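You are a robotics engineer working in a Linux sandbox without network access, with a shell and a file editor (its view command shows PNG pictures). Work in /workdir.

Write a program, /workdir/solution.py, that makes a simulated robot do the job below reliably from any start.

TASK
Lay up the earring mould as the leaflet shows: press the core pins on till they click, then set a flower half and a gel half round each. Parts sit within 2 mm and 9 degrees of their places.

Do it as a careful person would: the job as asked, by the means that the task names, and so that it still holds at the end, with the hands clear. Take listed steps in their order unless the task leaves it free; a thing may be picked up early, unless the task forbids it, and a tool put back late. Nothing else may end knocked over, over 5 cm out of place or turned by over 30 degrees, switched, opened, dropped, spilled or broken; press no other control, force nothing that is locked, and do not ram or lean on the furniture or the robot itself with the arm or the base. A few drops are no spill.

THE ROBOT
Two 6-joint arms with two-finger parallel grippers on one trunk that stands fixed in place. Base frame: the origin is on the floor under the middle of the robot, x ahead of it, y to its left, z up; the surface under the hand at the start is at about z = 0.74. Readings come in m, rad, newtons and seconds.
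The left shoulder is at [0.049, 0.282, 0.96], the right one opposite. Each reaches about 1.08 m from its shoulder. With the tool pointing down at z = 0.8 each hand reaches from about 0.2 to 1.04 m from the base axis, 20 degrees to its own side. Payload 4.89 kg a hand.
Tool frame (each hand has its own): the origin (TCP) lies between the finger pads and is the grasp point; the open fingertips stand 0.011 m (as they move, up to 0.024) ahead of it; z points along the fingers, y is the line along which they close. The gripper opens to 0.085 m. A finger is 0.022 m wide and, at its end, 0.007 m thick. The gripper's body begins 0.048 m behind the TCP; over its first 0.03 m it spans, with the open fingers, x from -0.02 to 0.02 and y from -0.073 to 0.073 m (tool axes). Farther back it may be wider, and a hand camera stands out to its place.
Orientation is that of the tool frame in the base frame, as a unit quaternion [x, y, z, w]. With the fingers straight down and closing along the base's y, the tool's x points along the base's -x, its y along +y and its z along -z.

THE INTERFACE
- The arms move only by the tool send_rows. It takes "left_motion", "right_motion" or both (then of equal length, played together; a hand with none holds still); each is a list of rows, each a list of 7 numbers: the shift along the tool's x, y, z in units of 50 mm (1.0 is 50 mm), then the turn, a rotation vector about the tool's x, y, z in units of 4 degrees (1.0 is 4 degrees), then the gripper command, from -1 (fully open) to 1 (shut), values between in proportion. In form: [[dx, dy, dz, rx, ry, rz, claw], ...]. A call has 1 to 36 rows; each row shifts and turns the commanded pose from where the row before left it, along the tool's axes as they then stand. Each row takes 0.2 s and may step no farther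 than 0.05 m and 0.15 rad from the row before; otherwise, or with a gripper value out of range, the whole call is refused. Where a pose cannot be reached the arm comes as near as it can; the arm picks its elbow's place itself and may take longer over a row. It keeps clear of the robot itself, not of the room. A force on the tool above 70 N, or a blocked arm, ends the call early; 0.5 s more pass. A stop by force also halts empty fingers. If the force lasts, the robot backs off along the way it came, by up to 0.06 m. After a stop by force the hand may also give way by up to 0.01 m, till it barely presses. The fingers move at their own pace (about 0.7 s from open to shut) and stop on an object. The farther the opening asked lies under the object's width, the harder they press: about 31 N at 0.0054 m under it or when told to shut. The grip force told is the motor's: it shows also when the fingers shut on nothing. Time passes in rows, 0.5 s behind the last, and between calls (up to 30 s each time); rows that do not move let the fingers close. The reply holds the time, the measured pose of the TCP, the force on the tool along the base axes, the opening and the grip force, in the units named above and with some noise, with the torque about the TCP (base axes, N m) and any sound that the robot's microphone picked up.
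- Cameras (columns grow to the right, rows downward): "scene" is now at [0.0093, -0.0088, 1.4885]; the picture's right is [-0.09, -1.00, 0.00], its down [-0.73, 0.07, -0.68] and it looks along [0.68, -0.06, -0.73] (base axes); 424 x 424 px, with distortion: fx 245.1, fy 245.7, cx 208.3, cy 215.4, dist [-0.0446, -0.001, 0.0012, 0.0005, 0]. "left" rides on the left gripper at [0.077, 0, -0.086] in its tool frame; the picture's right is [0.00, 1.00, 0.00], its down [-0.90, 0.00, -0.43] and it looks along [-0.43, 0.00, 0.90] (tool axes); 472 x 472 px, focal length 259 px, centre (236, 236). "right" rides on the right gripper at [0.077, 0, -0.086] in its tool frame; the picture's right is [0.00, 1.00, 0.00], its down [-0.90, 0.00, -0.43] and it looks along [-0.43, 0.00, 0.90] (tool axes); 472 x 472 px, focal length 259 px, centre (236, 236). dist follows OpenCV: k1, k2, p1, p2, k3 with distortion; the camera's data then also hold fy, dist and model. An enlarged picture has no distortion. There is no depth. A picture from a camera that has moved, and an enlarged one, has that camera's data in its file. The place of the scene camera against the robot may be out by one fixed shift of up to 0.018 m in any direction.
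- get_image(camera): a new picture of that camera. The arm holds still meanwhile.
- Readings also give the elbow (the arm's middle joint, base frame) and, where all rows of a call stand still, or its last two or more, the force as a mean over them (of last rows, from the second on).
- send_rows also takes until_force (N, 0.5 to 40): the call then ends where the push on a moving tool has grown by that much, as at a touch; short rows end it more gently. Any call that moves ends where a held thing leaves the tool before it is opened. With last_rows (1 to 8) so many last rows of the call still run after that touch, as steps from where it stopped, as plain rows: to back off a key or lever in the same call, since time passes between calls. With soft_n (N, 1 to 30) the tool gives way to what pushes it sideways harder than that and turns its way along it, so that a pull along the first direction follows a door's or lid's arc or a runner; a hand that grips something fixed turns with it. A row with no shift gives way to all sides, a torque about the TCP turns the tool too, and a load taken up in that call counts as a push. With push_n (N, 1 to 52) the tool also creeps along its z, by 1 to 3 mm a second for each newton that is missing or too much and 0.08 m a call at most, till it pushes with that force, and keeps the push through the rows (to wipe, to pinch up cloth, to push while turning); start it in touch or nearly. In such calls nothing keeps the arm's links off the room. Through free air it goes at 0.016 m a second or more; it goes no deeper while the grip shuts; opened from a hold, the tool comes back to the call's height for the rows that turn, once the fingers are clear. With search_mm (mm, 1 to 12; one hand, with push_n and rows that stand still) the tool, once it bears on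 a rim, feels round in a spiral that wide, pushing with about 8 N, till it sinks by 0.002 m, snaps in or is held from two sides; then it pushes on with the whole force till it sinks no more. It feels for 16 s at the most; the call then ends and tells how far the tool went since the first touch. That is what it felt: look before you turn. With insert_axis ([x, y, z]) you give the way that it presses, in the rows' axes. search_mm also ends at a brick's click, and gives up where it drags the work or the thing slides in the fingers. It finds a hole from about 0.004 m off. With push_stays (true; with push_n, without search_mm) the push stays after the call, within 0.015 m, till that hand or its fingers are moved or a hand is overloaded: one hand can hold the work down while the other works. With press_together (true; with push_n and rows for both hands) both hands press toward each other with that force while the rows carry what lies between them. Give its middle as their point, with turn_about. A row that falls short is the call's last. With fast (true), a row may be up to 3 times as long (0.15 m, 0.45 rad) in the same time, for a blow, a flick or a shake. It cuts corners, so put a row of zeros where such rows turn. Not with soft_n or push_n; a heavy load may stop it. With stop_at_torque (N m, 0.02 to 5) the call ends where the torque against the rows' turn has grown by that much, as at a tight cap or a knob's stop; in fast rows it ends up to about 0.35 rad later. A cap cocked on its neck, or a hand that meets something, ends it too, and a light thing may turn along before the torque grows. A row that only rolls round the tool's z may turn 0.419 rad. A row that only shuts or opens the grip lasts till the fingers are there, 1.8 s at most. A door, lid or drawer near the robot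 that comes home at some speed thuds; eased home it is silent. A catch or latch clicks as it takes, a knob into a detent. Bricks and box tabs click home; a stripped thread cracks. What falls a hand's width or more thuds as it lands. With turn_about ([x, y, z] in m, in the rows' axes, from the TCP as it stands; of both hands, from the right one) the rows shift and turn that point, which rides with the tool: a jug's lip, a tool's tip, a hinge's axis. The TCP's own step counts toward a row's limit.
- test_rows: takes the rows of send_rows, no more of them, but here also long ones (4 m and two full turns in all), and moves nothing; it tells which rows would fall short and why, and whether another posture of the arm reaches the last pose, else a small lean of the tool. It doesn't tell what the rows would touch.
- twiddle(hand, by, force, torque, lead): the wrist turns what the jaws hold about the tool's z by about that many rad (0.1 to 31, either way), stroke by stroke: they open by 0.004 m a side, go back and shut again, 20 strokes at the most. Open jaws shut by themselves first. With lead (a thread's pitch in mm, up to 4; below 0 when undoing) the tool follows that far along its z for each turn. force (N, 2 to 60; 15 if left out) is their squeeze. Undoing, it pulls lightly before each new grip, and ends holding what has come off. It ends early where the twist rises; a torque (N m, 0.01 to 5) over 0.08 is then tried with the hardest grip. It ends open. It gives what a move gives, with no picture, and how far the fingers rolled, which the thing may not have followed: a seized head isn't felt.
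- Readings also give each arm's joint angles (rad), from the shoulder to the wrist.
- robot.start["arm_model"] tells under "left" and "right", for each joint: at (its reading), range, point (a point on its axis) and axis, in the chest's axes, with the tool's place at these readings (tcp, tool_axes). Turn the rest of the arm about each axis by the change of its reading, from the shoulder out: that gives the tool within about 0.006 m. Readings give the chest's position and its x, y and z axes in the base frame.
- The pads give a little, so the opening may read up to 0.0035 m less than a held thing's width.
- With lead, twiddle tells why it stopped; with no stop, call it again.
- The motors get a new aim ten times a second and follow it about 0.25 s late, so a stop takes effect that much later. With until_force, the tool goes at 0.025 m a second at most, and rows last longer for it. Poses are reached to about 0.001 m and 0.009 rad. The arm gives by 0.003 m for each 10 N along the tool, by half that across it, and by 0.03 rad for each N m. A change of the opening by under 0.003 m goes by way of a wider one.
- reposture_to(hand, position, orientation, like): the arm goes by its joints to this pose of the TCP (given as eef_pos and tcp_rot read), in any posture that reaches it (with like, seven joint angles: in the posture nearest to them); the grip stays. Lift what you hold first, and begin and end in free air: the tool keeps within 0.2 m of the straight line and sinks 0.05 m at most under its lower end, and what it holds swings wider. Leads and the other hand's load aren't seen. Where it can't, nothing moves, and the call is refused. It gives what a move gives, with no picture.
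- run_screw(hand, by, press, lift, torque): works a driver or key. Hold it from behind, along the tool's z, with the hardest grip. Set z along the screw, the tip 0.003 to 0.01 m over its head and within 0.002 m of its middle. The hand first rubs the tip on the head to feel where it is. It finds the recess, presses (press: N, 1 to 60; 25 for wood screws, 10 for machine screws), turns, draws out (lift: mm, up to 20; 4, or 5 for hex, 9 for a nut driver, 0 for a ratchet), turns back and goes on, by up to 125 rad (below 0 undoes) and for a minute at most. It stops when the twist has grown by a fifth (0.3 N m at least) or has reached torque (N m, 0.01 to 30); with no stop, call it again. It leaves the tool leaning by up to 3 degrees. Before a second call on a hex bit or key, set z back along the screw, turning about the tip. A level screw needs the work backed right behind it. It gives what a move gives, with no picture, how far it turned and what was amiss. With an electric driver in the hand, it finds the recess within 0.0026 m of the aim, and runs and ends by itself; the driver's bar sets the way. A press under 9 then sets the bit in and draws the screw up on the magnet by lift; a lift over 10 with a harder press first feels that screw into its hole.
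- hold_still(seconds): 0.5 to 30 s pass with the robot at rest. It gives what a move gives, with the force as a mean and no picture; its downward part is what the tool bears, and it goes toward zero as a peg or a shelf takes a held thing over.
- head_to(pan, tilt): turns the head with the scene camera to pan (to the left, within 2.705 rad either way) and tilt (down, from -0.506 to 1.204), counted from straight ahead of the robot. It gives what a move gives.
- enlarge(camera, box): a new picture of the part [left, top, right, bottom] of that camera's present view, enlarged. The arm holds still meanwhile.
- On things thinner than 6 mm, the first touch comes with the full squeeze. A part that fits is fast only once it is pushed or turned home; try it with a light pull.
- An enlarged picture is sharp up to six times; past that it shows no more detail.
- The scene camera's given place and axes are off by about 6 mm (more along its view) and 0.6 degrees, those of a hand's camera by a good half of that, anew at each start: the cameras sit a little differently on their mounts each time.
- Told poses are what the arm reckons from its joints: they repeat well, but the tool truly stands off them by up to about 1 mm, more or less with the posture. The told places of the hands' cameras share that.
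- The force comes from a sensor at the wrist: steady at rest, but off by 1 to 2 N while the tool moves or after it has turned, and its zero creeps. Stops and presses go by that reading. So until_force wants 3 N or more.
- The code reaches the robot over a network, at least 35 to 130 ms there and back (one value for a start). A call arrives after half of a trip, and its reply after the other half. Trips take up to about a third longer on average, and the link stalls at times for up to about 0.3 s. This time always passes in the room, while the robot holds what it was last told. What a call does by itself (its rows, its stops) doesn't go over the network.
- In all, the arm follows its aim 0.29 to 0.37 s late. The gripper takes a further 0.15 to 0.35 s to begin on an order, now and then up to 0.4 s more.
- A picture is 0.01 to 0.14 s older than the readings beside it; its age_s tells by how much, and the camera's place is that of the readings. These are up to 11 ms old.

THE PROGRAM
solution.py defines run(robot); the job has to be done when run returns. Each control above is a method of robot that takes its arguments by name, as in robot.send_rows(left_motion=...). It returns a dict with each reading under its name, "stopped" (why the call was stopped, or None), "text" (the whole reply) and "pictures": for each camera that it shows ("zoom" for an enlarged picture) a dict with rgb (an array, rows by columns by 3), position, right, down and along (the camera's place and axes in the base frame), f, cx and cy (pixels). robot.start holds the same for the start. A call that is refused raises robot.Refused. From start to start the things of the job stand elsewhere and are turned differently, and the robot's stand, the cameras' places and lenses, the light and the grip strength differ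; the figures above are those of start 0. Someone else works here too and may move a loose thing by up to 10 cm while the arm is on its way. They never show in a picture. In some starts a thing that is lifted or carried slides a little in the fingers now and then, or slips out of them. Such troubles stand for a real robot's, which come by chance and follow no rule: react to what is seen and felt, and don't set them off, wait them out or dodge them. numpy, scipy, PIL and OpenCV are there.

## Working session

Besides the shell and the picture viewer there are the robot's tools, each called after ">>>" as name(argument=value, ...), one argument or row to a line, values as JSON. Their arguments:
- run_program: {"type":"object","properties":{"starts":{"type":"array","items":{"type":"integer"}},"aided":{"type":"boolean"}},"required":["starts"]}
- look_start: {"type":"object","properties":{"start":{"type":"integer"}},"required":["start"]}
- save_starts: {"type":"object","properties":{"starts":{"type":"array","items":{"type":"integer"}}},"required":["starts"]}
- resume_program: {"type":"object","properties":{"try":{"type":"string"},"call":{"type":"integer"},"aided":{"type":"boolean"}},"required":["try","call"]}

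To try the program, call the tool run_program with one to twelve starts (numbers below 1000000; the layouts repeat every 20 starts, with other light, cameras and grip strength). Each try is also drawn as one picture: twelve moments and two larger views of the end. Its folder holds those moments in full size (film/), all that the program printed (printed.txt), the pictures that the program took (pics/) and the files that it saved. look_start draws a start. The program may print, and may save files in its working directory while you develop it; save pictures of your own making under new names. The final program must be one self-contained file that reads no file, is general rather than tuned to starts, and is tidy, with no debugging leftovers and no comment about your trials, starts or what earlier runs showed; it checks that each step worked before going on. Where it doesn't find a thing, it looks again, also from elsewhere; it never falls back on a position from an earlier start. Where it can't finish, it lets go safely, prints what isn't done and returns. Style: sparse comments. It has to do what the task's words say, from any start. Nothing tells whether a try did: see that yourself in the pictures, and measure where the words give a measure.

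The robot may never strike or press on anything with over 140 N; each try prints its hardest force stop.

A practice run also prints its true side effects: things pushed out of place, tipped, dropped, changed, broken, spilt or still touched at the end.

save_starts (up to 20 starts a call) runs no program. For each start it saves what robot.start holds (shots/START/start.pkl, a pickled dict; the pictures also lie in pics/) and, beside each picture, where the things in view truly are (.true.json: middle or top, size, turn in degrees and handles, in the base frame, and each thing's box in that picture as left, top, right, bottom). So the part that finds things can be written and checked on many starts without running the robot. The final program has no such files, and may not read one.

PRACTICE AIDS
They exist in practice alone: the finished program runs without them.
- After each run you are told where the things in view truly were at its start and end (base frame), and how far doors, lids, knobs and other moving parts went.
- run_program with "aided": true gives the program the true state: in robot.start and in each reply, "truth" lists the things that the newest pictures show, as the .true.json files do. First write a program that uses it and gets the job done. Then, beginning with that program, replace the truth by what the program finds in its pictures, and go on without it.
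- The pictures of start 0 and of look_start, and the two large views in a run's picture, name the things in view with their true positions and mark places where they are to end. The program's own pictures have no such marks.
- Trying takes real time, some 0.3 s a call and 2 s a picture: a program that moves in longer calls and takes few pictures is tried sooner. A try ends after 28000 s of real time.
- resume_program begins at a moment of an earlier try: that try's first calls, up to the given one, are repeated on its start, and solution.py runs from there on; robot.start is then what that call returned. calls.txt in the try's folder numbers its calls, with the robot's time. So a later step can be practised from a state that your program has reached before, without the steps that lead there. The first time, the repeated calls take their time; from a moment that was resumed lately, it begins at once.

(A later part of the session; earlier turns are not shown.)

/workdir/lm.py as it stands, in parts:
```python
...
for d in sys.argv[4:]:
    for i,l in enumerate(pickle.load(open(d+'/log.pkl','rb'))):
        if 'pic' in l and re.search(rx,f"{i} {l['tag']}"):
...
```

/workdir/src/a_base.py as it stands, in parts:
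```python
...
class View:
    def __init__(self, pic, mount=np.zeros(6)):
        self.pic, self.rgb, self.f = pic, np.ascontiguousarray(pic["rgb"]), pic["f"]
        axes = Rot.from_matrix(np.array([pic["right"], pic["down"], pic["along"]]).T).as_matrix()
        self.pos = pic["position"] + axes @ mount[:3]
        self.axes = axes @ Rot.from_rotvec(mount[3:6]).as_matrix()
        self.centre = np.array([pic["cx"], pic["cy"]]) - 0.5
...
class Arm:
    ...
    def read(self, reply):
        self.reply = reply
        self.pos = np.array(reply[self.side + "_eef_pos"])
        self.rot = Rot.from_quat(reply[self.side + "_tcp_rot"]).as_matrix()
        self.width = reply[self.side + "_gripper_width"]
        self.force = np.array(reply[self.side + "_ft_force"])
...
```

```bash
cd /workdir; rm src/a_base.py; cat > src/1_vision.py <<'E'
"""Lay up the earring mould: six core pins, then the flower halves, then the gel halves."""
from dataclasses import dataclass, replace
from functools import cached_property
from itertools import permutations

import cv2
import numpy as np
from scipy.optimize import least_squares
from scipy.spatial.transform import Rotation as Rot

MM = 0.001
UP = np.array([0.0, 0.0, 1.0])
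TABLE_Z = 0.74
LENS_AT = np.array([0.077, 0.0, -0.086])
LENS_AXES = np.array([[0.0, -0.902, -0.431], [1.0, 0.0, 0.0], [0.0, -0.431, 0.902]])

# Mould frame: origin in the middle of its top face, x along its length, away from the robot.
CELLS = np.array([[row, side, 0] for row in (-1, 0, 1) for side in (1, -1)])
CAVITIES, STUDS, DOTS = (CELLS * [52 * MM, y * MM, 0] for y in (26, 28.5, 54))
FLOOR, PEDESTAL, BOARD, TABLE = -4.5 * MM, -4 * MM, -12 * MM, -24 * MM

# Part frames: origin where the pin's axis meets the underside, z up, a half's x towards its arc.
PIN_RADIUS, PIN_LENGTH = 5.5 * MM, 23 * MM
HALF_RADIUS, NOTCH_RADIUS, THICKNESS = 17.6 * MM, 5.85 * MM, 5.5 * MM
GELS = ("green", "pink", "beige")
HUES = {"green": 112.0, "pink": -12.0, "beige": 60.0, "pin": -150.0}
BLOSSOMS = ((4.8, -10.9, 20), (9.95, -2.5, -13), (15.55, 2.15, 0), (6.4, 11.95, -24))


def turn(axis, degrees):
    return Rot.from_euler(axis, degrees, degrees=True).as_matrix()


def wrap(degrees, period=360.0):
    return (degrees + period / 2) % period - period / 2


def bearing(vector):
    return float(np.degrees(np.arctan2(vector[1], vector[0])))


def angle_between(a, b):
    return float(np.degrees(np.arctan2(np.linalg.norm(np.cross(a, b)), a @ b)))


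def apart(a, b):
    return float(np.hypot(*(a - b)[:2]))


@dataclass(eq=False)
class Thing:
    kind: str
    pos: np.ndarray
    rot: np.ndarray
    match: float = 0.0

    def to_base(self, points):
        return self.pos + np.asarray(points) @ self.rot.T

    def to_own(self, points):
        return (points - self.pos) @ self.rot

    @property
    def middle(self):
        own = {"mould": (0, 0, 0), "pin": (0, 0, 11.5), "flower": (10, 0, 2.75)}
        return self.to_base(np.array(own.get(self.kind, (7.5, 0, 2.75))) * MM)

    @property
    def tilt(self):
        return angle_between(self.rot[:, 2], UP)


# ---------------------------------------------------------------- edge models

def circle(centre, radius, angles):
    """Points and tangents of a level circle; angles is a count or a list of degrees."""
    a = np.radians(np.arange(angles) * 360 / angles if np.isscalar(angles) else angles)
    out = np.stack([np.cos(a), np.sin(a), 0 * a], 1)
    return np.hstack([np.asarray(centre) + radius * out, out[:, [1, 0, 2]] * [-1, 1, 0]])


def line(start, end, count):
    start, end = np.asarray(start, float), np.asarray(end, float)
    along = (end - start) / np.linalg.norm(end - start)
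    return np.hstack([np.linspace(start, end, count), np.tile(along, (count, 1))])


def facing(edges, eye, rise=0.0):
    """Which points of an anticlockwise outline lie on a wall that faces the eye."""
    normal = edges[:, [4, 3, 5]] * [1, -1, 0] + rise * UP
    return ((eye - edges[:, :3]) * normal).sum(1) > 0


def pin_edges(eye):
    foot = circle((0, 0, 0), PIN_RADIUS, 36)
    shoulder = circle((0, 0, 20.5 * MM), PIN_RADIUS, 36)
    top = circle((0, 0, PIN_LENGTH), 4 * MM, 30)
    parts = [foot[facing(foot, eye) | (eye[2] < 0)],
             shoulder[facing(shoulder, eye) != facing(shoulder, eye, 0.6)],
             top[facing(top, eye, 0.6) | (eye[2] > PIN_LENGTH)]]
    across = np.hypot(*eye[:2])
    if across > PIN_RADIUS:
        count = int(2 + 14 * across / np.linalg.norm(eye))
        graze = np.degrees(np.arccos(PIN_RADIUS / across))
        for at in circle((0, 0, 0), PIN_RADIUS, bearing(eye) + np.array([graze, -graze]))[:, :3]:
            parts.append(line(at + MM * UP, at + 19.5 * MM * UP, count))
            if across > 1.2 * abs(eye[2]):
                parts.append(line(at * 0.93 + 21.1 * MM * UP, at * 0.78 + 22.5 * MM * UP, 3))
    return np.vstack(parts)


def half_outline(kind):
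    offset = 2.5 * MM if kind == "flower" else -2.5 * MM
    end = np.degrees(np.arccos((MM - offset) / HALF_RADIUS))
    return np.vstack([circle((offset, 0, 0), HALF_RADIUS, np.linspace(-end, end, 36)),
                      circle((0, 0, 0), NOTCH_RADIUS, np.linspace(-78, 78, 12)) * [1, 1, 1, -1, -1, 1],
                      line((0.1 * MM, 16.5 * MM, 0), (0.1 * MM, 7 * MM, 0), 8),
                      line((0.1 * MM, -7 * MM, 0), (0.1 * MM, -16.5 * MM, 0), 8)])


OUTLINES = {kind: half_outline(kind) for kind in ("flower", *GELS)}
PETALS = np.vstack([circle(circle((x * MM, y * MM, THICKNESS), 1.9 * MM, [a])[0, :3], 1.5 * MM,
                           a + np.array([-60, 0, 60]))
                    for x, y, first in BLOSSOMS for a in first + 90 * np.arange(4)])
MOULD_EDGES = np.vstack([circle(dot, 4 * MM, 24) for dot in DOTS]
                        + [circle(cavity - 0.5 * MM * UP, 18 * MM, 24) for cavity in CAVITIES])


def visible_edges(thing, eye):
    """Points and tangents, in the base frame, of the edges that show from the eye."""
    eye = thing.to_own(eye)
    if thing.kind == "mould":
        edges = MOULD_EDGES
    elif thing.kind == "pin":
        edges = pin_edges(eye)
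    else:
        outline, lift = OUTLINES[thing.kind], np.r_[UP, 0, 0, 0]
        edges = np.vstack([outline + (THICKNESS - 0.3 * MM) * lift,
                           outline[facing(outline, eye)] + 0.3 * MM * lift]
                          + [PETALS] * (thing.kind == "flower"))
    return thing.to_base(edges[:, :3]), edges[:, 3:] @ thing.rot.T


# ---------------------------------------------------------------- pictures

def blur(image, sigma):
    return cv2.GaussianBlur(image, (0, 0), sigma)


def sample(image, pixels):
    pixels = pixels.astype(np.float32)
    return cv2.remap(image, pixels[..., 0], pixels[..., 1], cv2.INTER_LINEAR)


def hue_gap(tone, kind):
    return np.abs(wrap(np.degrees(np.arctan2(tone[..., 2], tone[..., 1])) - HUES[kind]))


class View:
    """A picture with its camera. mount corrects the told pose, in the camera's own axes."""

    def __init__(self, picture, mount, cast):
        self.picture, self.cast, self.f = picture, cast, picture["f"]
        told = np.array([picture["right"], picture["down"], picture["along"]]).T
        told = Rot.from_matrix(told).as_matrix()
        self.eye = picture["position"] + told @ mount[:3]
        self.axes = told @ Rot.from_rotvec(mount[3:6]).as_matrix()
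        self.centre = np.array([picture["cx"], picture["cy"]]) - 0.5

    def project(self, points):
        own = (points - self.eye) @ self.axes
        return self.centre + self.f * own[..., :2] / np.maximum(own[..., 2:], MM)

    def pixel_size(self, point):
        return max((point - self.eye) @ self.axes[:, 2], MM) / self.f

    def shows(self, pixels):
        return ((pixels > 1) & (pixels < np.array(self.tone.shape[1::-1]) - 2)).all(-1)

    @cached_property
    def tone(self):
        """Per pixel: log brightness, log red/green and log green/blue."""
        r, g, b = cv2.split(np.log(blur(np.float32(self.picture["rgb"]), 0.8) + 12))
        return np.dstack([(r + g + b) / 3, r - g, g - b]) - np.float32(self.cast)

    @cached_property
    def contrast(self):
        """Edge strength per pixel as a vector at twice the angle of the edge's normal."""
        gx, gy = (cv2.Sobel(self.tone * np.float32([1, 2, 2]), -1, d, 1 - d) / 8 for d in (1, 0))
        doubled = np.dstack([(gx * gx - gy * gy).sum(2), 2 * (gx * gy).sum(2)])
        return doubled / np.sqrt(np.linalg.norm(doubled, axis=2, keepdims=True) + 1e-9)

    @cached_property
    def edges(self):
        """The same vectors, with all edges that stand out of the grain at about unit length."""
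        strength = np.linalg.norm(self.contrast, axis=2, keepdims=True)
        grain = 0.006 + 2.5 * np.median(strength)
        return self.contrast * strength / (strength ** 2 + grain ** 2)

    def plan(self, centre, reach, cell=MM):
        """The picture laid flat on the level plane through centre: tones, places, where it shows."""
        steps = np.arange(-reach, reach, cell)
        x, y = np.meshgrid(steps, steps, indexing="ij")
        places = centre + np.dstack([x, y, 0 * x])
        pixels = self.project(places)
        smooth = blur(self.tone, max(0.1, 0.4 * cell / self.pixel_size(centre)))
        return sample(smooth, pixels), places, self.shows(pixels)

    def tone_at(self, points):
        return np.median(sample(self.tone, self.project(points)[None])[0], axis=0)

    def trace(self, thing):
        """A thing's edge points, their pixels, their normals and the normals' doubled angles."""
        points, tangents = visible_edges(thing, self.eye)
        pixels = self.project(points)
        du, dv = (self.project(points + 0.1 * MM * tangents) - pixels).T
        a = np.arctan2(du, -dv)
        return points, pixels, np.c_[np.cos(a), np.sin(a)], np.c_[np.cos(2 * a), np.sin(2 * a)]


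# ---------------------------------------------------------------- fitting

def refine(view, guess, shift_sd, turn_sd, axes=np.eye(3), reach=1.5 * MM):
    """Pull the model's edges onto the picture's; the sds say how far it may go along the axes."""
    sd = np.r_[np.ones(3) * shift_sd, np.radians(np.ones(3) * turn_sd)]
    pixel, pivot = view.pixel_size(guess.middle), guess.middle
    finest = max(0.22 * MM / pixel, 0.9)
    steps = np.linspace(-2.5, 2.5, 31)
    thing, x = guess, np.zeros(6)
    for width in np.r_[np.geomspace(max(reach / pixel, 1.5 * finest), finest, 11), [finest] * 4]:
        points, pixels, normals, doubled = view.trace(thing)
        probes = pixels[:, None] + width * steps[:, None] * normals[:, None]
        pull = np.maximum((sample(view.contrast, probes) * doubled[:, None]).sum(2), 0)
        pull = (pull * np.exp(-steps ** 2 / 4)) ** 3
        offset = width * (pull @ steps) / (pull.sum(1) + 1e-12)
        clear = np.maximum((sample(view.edges, probes) * doubled[:, None]).sum(2), 0)
        weight = clear.max(1) * np.exp(-(offset / width) ** 2 / 2) / width ** 2
        moves = [*axes.T, *(np.cross(axis, points - thing.middle) for axis in axes.T)]
        slope = np.stack([((view.project(points + 1e-5 * move) - pixels) * normals).sum(1)
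                          for move in moves], 1) * sd / 1e-5
        x += np.linalg.solve(slope.T * weight @ slope + np.eye(6), slope.T @ (weight * offset) - x)
        spin = Rot.from_rotvec(axes @ (x * sd)[3:]).as_matrix()
        thing = replace(guess, pos=pivot + axes @ (x * sd)[:3] + spin @ (guess.pos - pivot),
                        rot=spin @ guess.rot)
    on_edge = clear[:, np.abs(steps) < 0.6].max(1) * np.exp(-(offset / width) ** 2 / 3)
    return replace(thing, match=float(on_edge.mean()))


def best_guesses(view, guesses, reach, step, count):
    """Slide each guess over the picture and keep those whose edges agree with it best."""
    pixel = view.pixel_size(guesses[0].middle)
    step = max(step, pixel)
    field = blur(view.edges, 0.7 * step / pixel)
    grid = np.arange(-round(reach / step), round(reach / step) + 1) * step
    shifts = np.stack(np.meshgrid(grid, grid, [0.0]), -1).reshape(-1, 3)
    scored = []
    for guess in guesses:
        _, pixels, _, doubled = view.trace(guess)
        slides = view.project(guess.middle + shifts) - view.project(guess.middle)
        score = (sample(field, slides[:, None] + pixels) * doubled).sum(2).mean(1)
        scored.append(replace(guess, pos=guess.pos + shifts[score.argmax()], match=score.max()))
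    return sorted(scored, key=lambda thing: -thing.match)[:count]


def centred(kind, middle, rot):
    return Thing(kind, middle - Thing(kind, np.zeros(3), rot).middle, rot)


def fit_loose(view, kind, middle):
    """The best pose for a part that rests near middle."""
    headings = [turn("z", a) for a in range(0, 360, 12)]
    rots = [h @ turn("y", 90) for h in headings] if kind == "pin" else headings
    close = view.pixel_size(middle) < 0.35 * MM
    shift_sd, tilt_sd = ((0.02, 0.02, 0.02), 10) if close else ((0.02, 0.02, 0.001), 0.5)
    guesses = best_guesses(view, [centred(kind, middle, r) for r in rots], 9 * MM, MM, 4)
    fits = [refine(view, guess, shift_sd, (tilt_sd, tilt_sd, 20)) for guess in guesses]
    best = max(fits, key=lambda thing: thing.match)
    if kind == "pin":
        end_for_end = centred(kind, best.middle, best.rot @ turn("x", 180))
        fits.append(refine(view, end_for_end, shift_sd, (tilt_sd, tilt_sd, 20)))
        level = best_guesses(view, [centred(kind, middle, np.eye(3))], 9 * MM, MM, 1)[0]
    else:
        level = centred(kind, best.middle, turn("z", bearing(best.rot[:, 0])))
    level = refine(view, level, shift_sd, (0, 0, 20))
    return max(fits + [level], key=lambda thing: thing.match + 0.05 * (thing is level))


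def likeness(tone, kind):
    bright, red, yellow = cv2.split(tone)
    vivid = np.hypot(red, yellow)
    if kind in ("flower", "pink"):
        return np.clip((red - yellow - 0.03) / 0.12, 0, 1) * (red > 0.08)
    like = (hue_gap(tone, kind) < 30) & (vivid > (0.1 if kind == "beige" else 0.18))
    if kind == "beige":
        around = cv2.medianBlur(np.uint8(np.clip(tone * [40, 200, 200], 0, 255)), 51) / [40, 200, 200]
        over = bright - around[..., 0]
        like &= (over > 0.3) | ((around[..., 1:].sum(2) < 0.2) & (over > -0.4))
    return np.float32(like)


def has_colour(view, thing):
    if thing.kind == "pin":
        tone = view.tone_at(thing.to_base(line(3 * MM * UP, 20 * MM * UP, 9)[:, :3]))
    elif thing.kind == "flower":
        tone = view.tone_at(thing.to_base(PETALS[:, :3] + 0.8 * MM * np.cross(UP, PETALS[:, 3:])))
        resin = view.tone_at(thing.to_base(circle((2.5 * MM, 0, THICKNESS), 15.5 * MM,
                                                  [-62, -30, 30, 40, 50])[:, :3]))
        return tone[1] - tone[2] > max(resin[1] - resin[2], 0) + 0.05
    else:
        band = circle((-1.2 * MM, 0, THICKNESS), 11.7 * MM, np.linspace(-70, 70, 15))
        tone = view.tone_at(thing.to_base(band[:, :3]))
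    return hue_gap(tone, thing.kind) < 28 and np.hypot(*tone[1:]) > 0.07


def peaks(image, size, least, count):
    found = np.argwhere((image == cv2.dilate(image, np.ones((size, size)))) & (image > least))
    return sorted(map(tuple, found), key=lambda at: -image[at])[:count]


def find_parts(view, kind, centre, reach, allowed):
    """All parts of a kind that the view shows within reach of centre, at allowed places."""
    tone, places, shown = view.plan(centre, reach)
    like = np.float32(likeness(tone, kind) * shown)
    size = 4 if kind == "pin" else 7
    blobs = (blur(like, size) - blur(like, 3 * size)) * allowed(places)
    found = []
    for at in peaks(blobs, 13, 0.06 if kind == "flower" else 0.15, 16):
        thing = fit_loose(view, kind, places[at])
        if thing.match > 0.5 and has_colour(view, thing):
            found.append(thing)
    return distinct(found)


def distinct(things):
    kept = []
    for thing in sorted(things, key=lambda thing: -thing.match):
        if all(apart(thing.middle, other.middle) > 9 * MM for other in kept):
            kept.append(thing)
    return kept


def mould_guesses(view):
    """Pale patches of the mould's size that have something darker or browner on all four sides."""
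    cell = 5 * MM
    tone, places, shown = view.plan(np.array([0.7, 0, TABLE_Z - TABLE]), 0.6, cell)
    pale = np.float32(np.where(shown, tone[..., 0] - 2 * np.hypot(tone[..., 1], tone[..., 2]), 5))
    x, y = np.mgrid[-28:29, -28:29] * cell
    scores, headings = [], range(-90, 90, 10)
    for heading in headings:
        u, v, _ = np.moveaxis(np.dstack([x, y, 0 * x]) @ turn("z", heading), 2, 0)
        inside = (abs(u) < 0.08) & (abs(v) < 0.06)
        sides = [(abs(u - s * 0.105) < 0.014) & (abs(v) < 0.06) for s in (1, -1)]
        sides += [(abs(v - s * 0.085) < 0.014) & (abs(u) < 0.08) for s in (1, -1)]
        steps = [cv2.filter2D(pale, -1, inside / inside.sum() - side / side.sum()) for side in sides]
        scores.append(np.min(steps, axis=0) + np.mean(steps, axis=0))
    best, which = np.max(scores, axis=0) * shown, np.argmax(scores, axis=0)
    return [Thing("mould", places[at], turn("z", headings[which[at]])) for at in peaks(best, 21, 0.3, 3)]


def fit_mould(view, guess, slack):
    """The mould's pose near the guess, which may be turned by up to slack degrees."""
    guesses = [replace(guess, pos=guess.pos + dz * UP, rot=turn("z", a) @ guess.rot)
               for a in range(-slack, slack + 1, 2) for dz in (-8 * MM, 0, 8 * MM)]
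    fits = [refine(view, thing, 0.02, (0.7, 0.7, 3), reach=3 * MM)
            for thing in best_guesses(view, guesses, 20 * MM, 2 * MM, 3)]
    return max(fits, key=lambda thing: thing.match)


def dot_tones(view, mould):
    """The colour of each dot against the white round it, and that white."""
    white = np.array([view.tone_at(mould.to_base(circle(dot, 6.5 * MM, 16)[:, :3])) for dot in DOTS])
    dots = np.array([view.tone_at(mould.to_base(circle(dot, 1.5 * MM, 8)[:, :3])) for dot in DOTS])
    return dots - white, white
E
cat > dev.py <<'E'
import pickle,glob,time,sys,json
exec(open('src/1_vision.py').read())
np.set_printoptions(suppress=True,linewidth=200,precision=2)
def overlay(v,things,k=1):
    im=cv2.resize(np.ascontiguousarray(v.picture['rgb'][...,::-1]),None,fx=k,fy=k,interpolation=cv2.INTER_CUBIC)
    for t in things:
        for u in (v.trace(t)[1]+.5)*k-.5: cv2.circle(im,tuple(int(a) for a in np.round(u*16)),16,(0,255,255),-1,cv2.LINE_AA,4)
        u=v.project(t.middle)*k;cv2.putText(im,f'{t.kind[:3]} {t.match:.2f}',(int(u[0])-20,int(u[1])-18),0,.45,(0,0,255),1)
    return im
def montage(ims,cols,size,out='m.png'):
    ims=[cv2.resize(i,(size,size),interpolation=cv2.INTER_AREA) for i in ims]
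    while len(ims)%cols: ims.append(np.zeros_like(ims[0]))
    cv2.imwrite(out,np.vstack([np.hstack(ims[i:i+cols]) for i in range(0,len(ims),cols)]))
E
cat > t1.py <<'E'
exec(open('dev.py').read())
ims=[]
for d in sorted(glob.glob('runs/009*')):
    L=pickle.load(open(d+'/log.pkl','rb'));Z=np.zeros(6)
    cal=[l for l in L if l['tag']=='cal'];Mt=cal[0]['point']
    vs=[View(l['pic'],Z,Z[:3]) for l in cal]
    t=time.time();fs=[fit_mould(v,Thing('mould',Mt+[.006,-.008,.004],turn('z',1)),2) for v in vs];print([round(f.match,2) for f in fs],time.time()-t)
    U=np.array([v.project(f.to_base(DOTS)) for v,f in zip(vs,fs)])
    res=lambda x:np.array([View(v.picture,x,0).project(x[6:9]+DOTS@turn('z',x[9]*57.3).T) for v in vs])-U
    r=least_squares(lambda x:res(x).ravel(),np.r_[np.zeros(6),Mt,0],loss='soft_l1',f_scale=.5,x_scale=1e-3)
    print(r.x*1000,np.abs(res(r.x)).max());M=r.x[6:9]
    cast=np.median(np.vstack([dot_tones(v,f)[1] for v,f in zip(vs,fs)]),0)*[0,1,1];dt=sum(dot_tones(v,f)[0] for v,f in zip(vs,fs));print(cast,np.degrees(np.arctan2(dt[:,2],dt[:,1])))
    for l in L:
        if l['tag'] in('pin','flower','gel','flower grip','gel grip','pin set','flower set','gel set'):
            k=l['tag'].split()[0].replace('gel','pink');v=View(l['pic'],r.x,cast);t=time.time()
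            f=find_parts(v,k,np.r_[l['point'][:2],M[2]],.04,lambda p:1)
            print(l['tag'],[((a.middle-M)*1000,round(bearing(a.rot[:,0]),1),round(a.tilt,1),round(a.match,2)) for a in f],(l['point']-M)*1000,round(time.time()-t,2))
            ims.append(overlay(v,f))
montage(ims[:8],4,472)
E
python3 t1.py
```

```text
[0.93, 0.93, 0.94, 0.95] 0.5823483467102051
[  -1.2    -3.04   -0.55    7.92   -5.42    1.4   560.93 -125.88  763.3    -2.42] 0.49651000715454074
[ 0.   -0.04  0.  ] [ 60.39  59.12  -9.78  -9.95 109.91 109.71]
pin [(array([117.33, -75.08,   1.92]), 0.0, 0.0, 0.83)] [118.   -75.    -1.02] 0.31
pin set [(array([ 0.19, 28.09,  9.07]), -0.0, 0.0, 0.87)] [ 0.   28.5   6.98] 0.15
flower [(array([  2.64, 135.06,  -0.33]), -90.1, 0.0, 0.89)] [  3.   135.    -0.02] 0.15
flower grip [(array([  3.15, 134.83,  -0.72]), -90.8, 0.0, 0.86)] [  3.   135.    -0.02] 0.15
flower set [(array([ 0.71, 17.8 , -1.37]), -90.9, 0.0, 0.7)] [ 0.   28.5  -3.02] 0.41
gel [(array([  71.17, -147.09,   -0.41]), 89.9, 0.0, 0.96)] [  71.   -147.     -0.02] 0.12
gel grip [(array([  71.35, -146.55,   -0.61]), 91.1, 0.0, 0.91)] [  71.   -147.     -0.02] 0.12
gel set [(array([ 0.69, 34.69,  0.02]), 89.5, 0.0, 0.66)] [ 0.   28.5  -3.02] 0.21
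[0.9, 0.89, 0.92, 0.92] 0.4915621280670166
[   0.3    -3.96    9.05   -0.66    4.25   -6.11  610.05 -174.16  762.51    1.85] 0.8516712904111614
[ 0.   -0.04  0.01] [ 59.17  58.39  -9.95  -9.96 110.41 110.09]
pin [(array([ 123.8, -215.3,    2. ]), -0.0, 0.0, 0.83)] [ 123.99 -215.01   -1.04] 0.17
pin set [(array([-0.19, 29.06,  8.88]), 0.0, 0.0, 0.83)] [-0.01 28.49  6.96] 0.17
flower [(array([  2.96, 135.  ,  -0.13]), -89.8, 0.0, 0.84)] [  2.99 134.99  -0.04] 0.14
flower grip [(array([  3.25, 134.24,  -0.55]), -90.6, 0.0, 0.8)] [  2.99 134.99  -0.04] 0.15
flower set [(array([-0.36, 18.61, -1.  ]), -90.8, 0.0, 0.66)] [-0.01 28.49 -3.04] 0.4
gel [(array([  71.2 , -147.48,   -0.59]), 90.0, 0.0, 0.93)] [  70.99 -147.01   -0.04] 0.12
gel grip [(array([  71.53, -146.38,   -0.74]), 91.1, 0.0, 0.84)] [  70.99 -147.01   -0.04] 0.13
gel set [(array([-0.05, 34.41,  2.42]), 89.7, 0.0, 0.64)] [-0.01 28.49 -3.04] 0.22
[0.91, 0.91, 0.93, 0.93] 0.48589587211608887
[  -5.03    5.44   -0.28   -1.96   -1.37    4.14  610.35 -125.45  763.35    1.54] 0.3751507244091101
[ 0.   -0.06  0.  ] [ 60.7   60.45  -9.79  -9.79 108.65 108.6 ]
pin [(array([ -91.61, -190.12,    2.18]), -0.0, 0.0, 0.85)] [ -91.05 -190.03   -0.78] 0.15
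pin set [(array([-0.05, 28.62,  9.02]), -0.0, 0.0, 0.83)] [-0.05 28.47  7.22] 0.16
flower [(array([  3.27, 134.74,  -0.56]), -89.9, 0.0, 0.88)] [  2.95 134.97   0.22] 0.15
flower grip [(array([  3.59, 134.27,  -0.59]), -90.4, 0.0, 0.84)] [  2.95 134.97   0.22] 0.16
flower set [(array([ 0.47, 18.22, -1.47]), -90.3, 0.0, 0.69)] [-0.05 28.47 -2.78] 0.29
gel [(array([  70.98, -147.42,   -0.37]), 90.1, 0.0, 0.95)] [  70.95 -147.03    0.22] 0.12
gel grip [(array([  70.98, -146.57,   -0.7 ]), 90.8, 0.0, 0.9)] [  70.95 -147.03    0.22] 0.12
gel set [(array([ 0.27, 34.86,  1.42]), 89.8, 0.0, 0.67)] [-0.05 28.47 -2.78] 0.25
```

View /workdir/m.png

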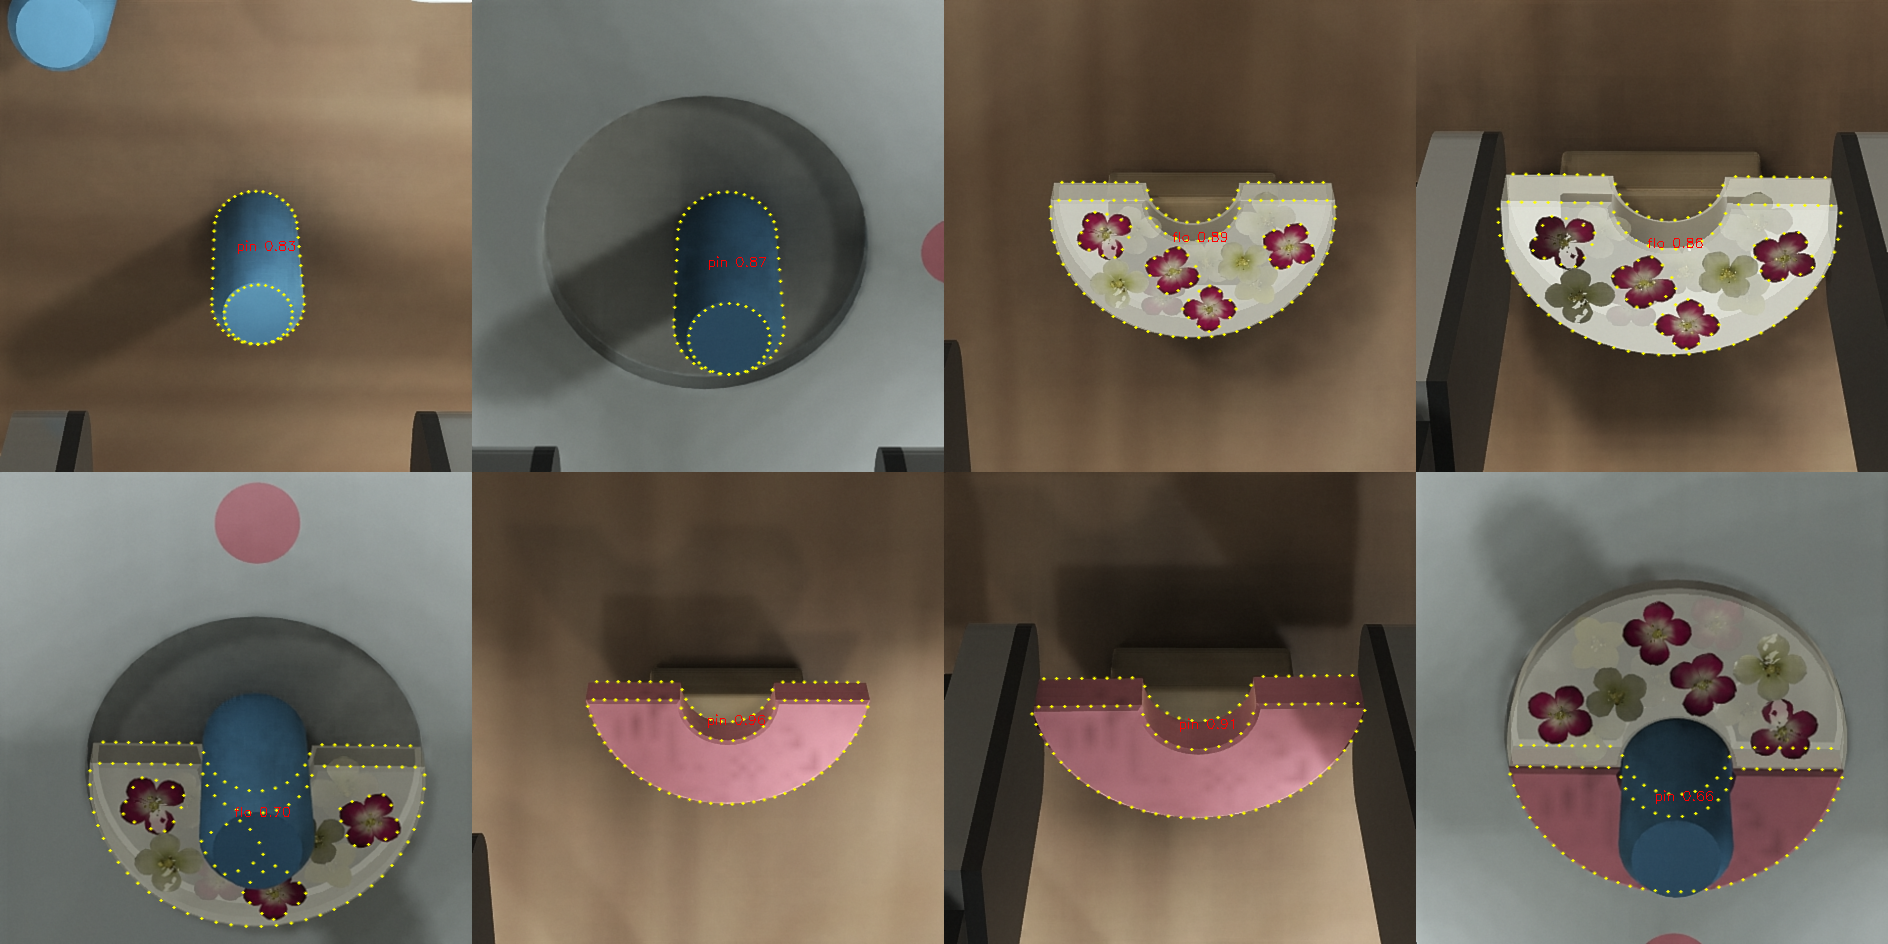

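```bash
cd /workdir; sed -i 's/^PIN_RADIUS, PIN_LENGTH = .*/PIN_RADIUS, PIN_LENGTH = 5.6 * MM, 23 * MM/; s/^HALF_RADIUS, NOTCH_RADIUS, THICKNESS = .*/HALF_RADIUS, NOTCH_RADIUS, THICKNESS = 17.7 * MM, 5.9 * MM, 5.5 * MM/; s/top = circle((0, 0, PIN_LENGTH), 4 \* MM, 30)/top = circle((0, 0, PIN_LENGTH), 4.2 * MM, 30)/' src/1_vision.py; sed -i 's/^BLOSSOMS = .*/BLOSSOMS = ((4.8, -10.95, 20), (10.0, -2.5, -13), (15.6, 2.15, 0), (6.4, 12.0, -24))/' src/1_vision.py; python3 t1.py | grep -E '^(pin|flower|gel) ' | grep -v 'l set\|grip' | cut -c1-75
cat > t2.py <<'E'
exec(open('dev.py').read())
Ms=pickle.load(open('Ms.pkl','rb'));Z=np.zeros(6);o=[]
for s in range(40):
    d=pickle.load(open(f'shots/{s}/start.pkl','rb'));t=time.time()
    g=mould_guesses(View(d['pictures']['scene'],Z,Z[:3]))
    o.append(f"{s}:"+','.join(f"{apart(a.pos,Ms[s])*1000:.0f}/{bearing(a.rot[:,0]):.0f}" for a in g))
print(' '.join(o),time.time()-t)
L=pickle.load(open('runs/005_start5/log.pkl','rb'));x=np.load('cal5.npy');M=x[6:9]
for i in range(11,len(L)):
    v=View(L[i]['pic'],x,np.array([0,-.04,0]))
    for P in([.429,-.116,.75],[.535,-.346,.763]):
        f=find_parts(v,'pin',np.array(P),.04,lambda p:1)
        if f:print(i,[((a.middle-M)*1000,round(bearing(a.rot[:,2]),1),round(a.tilt,1),round(a.match,2)) for a in f])
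E
python3 t2.py
```

```text
pin [(array([118.44, -75.03,  -0.18]), -0.0, 0.0, 0.89), (array([ 83.22, -9
pin set [(array([ 1.4 , 28.11,  6.82]), 0.0, 0.0, 0.93)] [ 0.   28.5   6.98
flower [(array([  2.65, 134.7 ,  -1.04]), -90.2, 0.0, 0.89)] [  3.   135.  
flower set [(array([ 0.72, 17.43, -2.08]), -90.9, 0.0, 0.7)] [ 0.   28.5  -
gel [(array([  71.16, -146.65,   -1.28]), 89.9, 0.0, 0.96)] [  71.   -147. 
pin [(array([ 124.91, -215.3 ,   -0.06]), -0.0, 0.0, 0.9)] [ 123.99 -215.01
pin set [(array([ 0.94, 29.05,  6.78]), -0.0, 0.0, 0.89)] [-0.01 28.49  6.9
flower [(array([  2.95, 134.65,  -0.79]), -89.8, 0.0, 0.84)] [  2.99 134.99
flower set [(array([-0.36, 18.26, -1.66]), -90.8, 0.0, 0.66)] [-0.01 28.49 
gel [(array([  71.2 , -147.06,   -1.4 ]), 90.0, 0.0, 0.93)] [  70.99 -147.0
pin [(array([ -90.48, -190.03,   -0.15]), -0.0, 0.0, 0.9)] [ -91.05 -190.03
pin set [(array([ 1.08, 28.7 ,  6.69]), 0.0, 0.0, 0.89)] [-0.05 28.47  7.22
flower [(array([  3.29, 134.41,  -1.28]), -89.9, 0.0, 0.87)] [  2.95 134.97
flower set [(array([ 0.5 , 17.89, -2.17]), -90.3, 0.0, 0.68)] [-0.05 28.47 
gel [(array([  70.95, -147.02,   -1.24]), 90.1, 0.0, 0.95)] [  70.95 -147.0
0:0/0,1029/-40,555/-20 1:21/0,681/30,687/0 2:11/0,476/10,557/0 3:18/0,610/-50,474/10 4:18/0,531/-90,910/0 5:25/0,816/-90,876/60 6:18/0,587/-50,691/20 7:11/0,875/40,869/0 8:7/0,596/-10,892/0 9:14/0,981/40,781/-90 10:11/0,735/-50,715/0 11:25/0,345/0,575/0 12:11/0,313/0,765/0 13:32/0,548/70,528/-60 14:21/0,673/50,592/40 15:21/0,694/-50,672/-40 16:10/0,827/40,793/-60 17:7/0,255/0,660/-50 18:10/0,661/-50,728/-50 19:11/0,492/-10,850/20 20:7/0,632/0,762/0 21:20/0,674/60,714/-50 22:21/0,687/10,806/-40 23:11/0,581/0,834/0 24:11/0,551/0,830/-90 25:11/0,369/-10,590/-90 26:21/0,579/0,557/-20 27:21/0,590/-40,572/10 28:10/0,1014/-40,425/10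 29:0/0,531/-50,626/-50 30:16/0,426/60,722/-90 31:25/0,619/50,668/30 32:30/0,558/0,718/-30 33:0/0,610/-50,667/40 34:22/0,441/50,676/-40 35:5/0,606/-50,613/10 36:25/0,632/-50,711/20 37:25/0,608/-10,602/70 38:7/0,664/10,573/50 39:10/0,488/20,558/-90 0.19922137260437012
11 [(array([ -25.27, -271.51,   -0.49]), 0.0, 0.0, 0.93)]
12 [(array([ -25.25, -271.34,   -0.76]), 0.0, 0.0, 0.95)]
14 [(array([-131.57,  -41.09,  -17.62]), -176.5, 89.5, 0.95)]
15 [(array([-130.6 ,  -41.15,  -17.95]), -176.4, 90.9, 0.95)]
16 [(array([-131.17,  -41.51,  -17.98]), -176.0, 89.2, 0.96)]
17 [(array([-131.  ,  -43.82,  -13.31]), -176.8, 90.0, 0.9)]
18 [(array([-135.77,  -41.09,  -23.9 ]), -176.5, 86.4, 0.85)]
```

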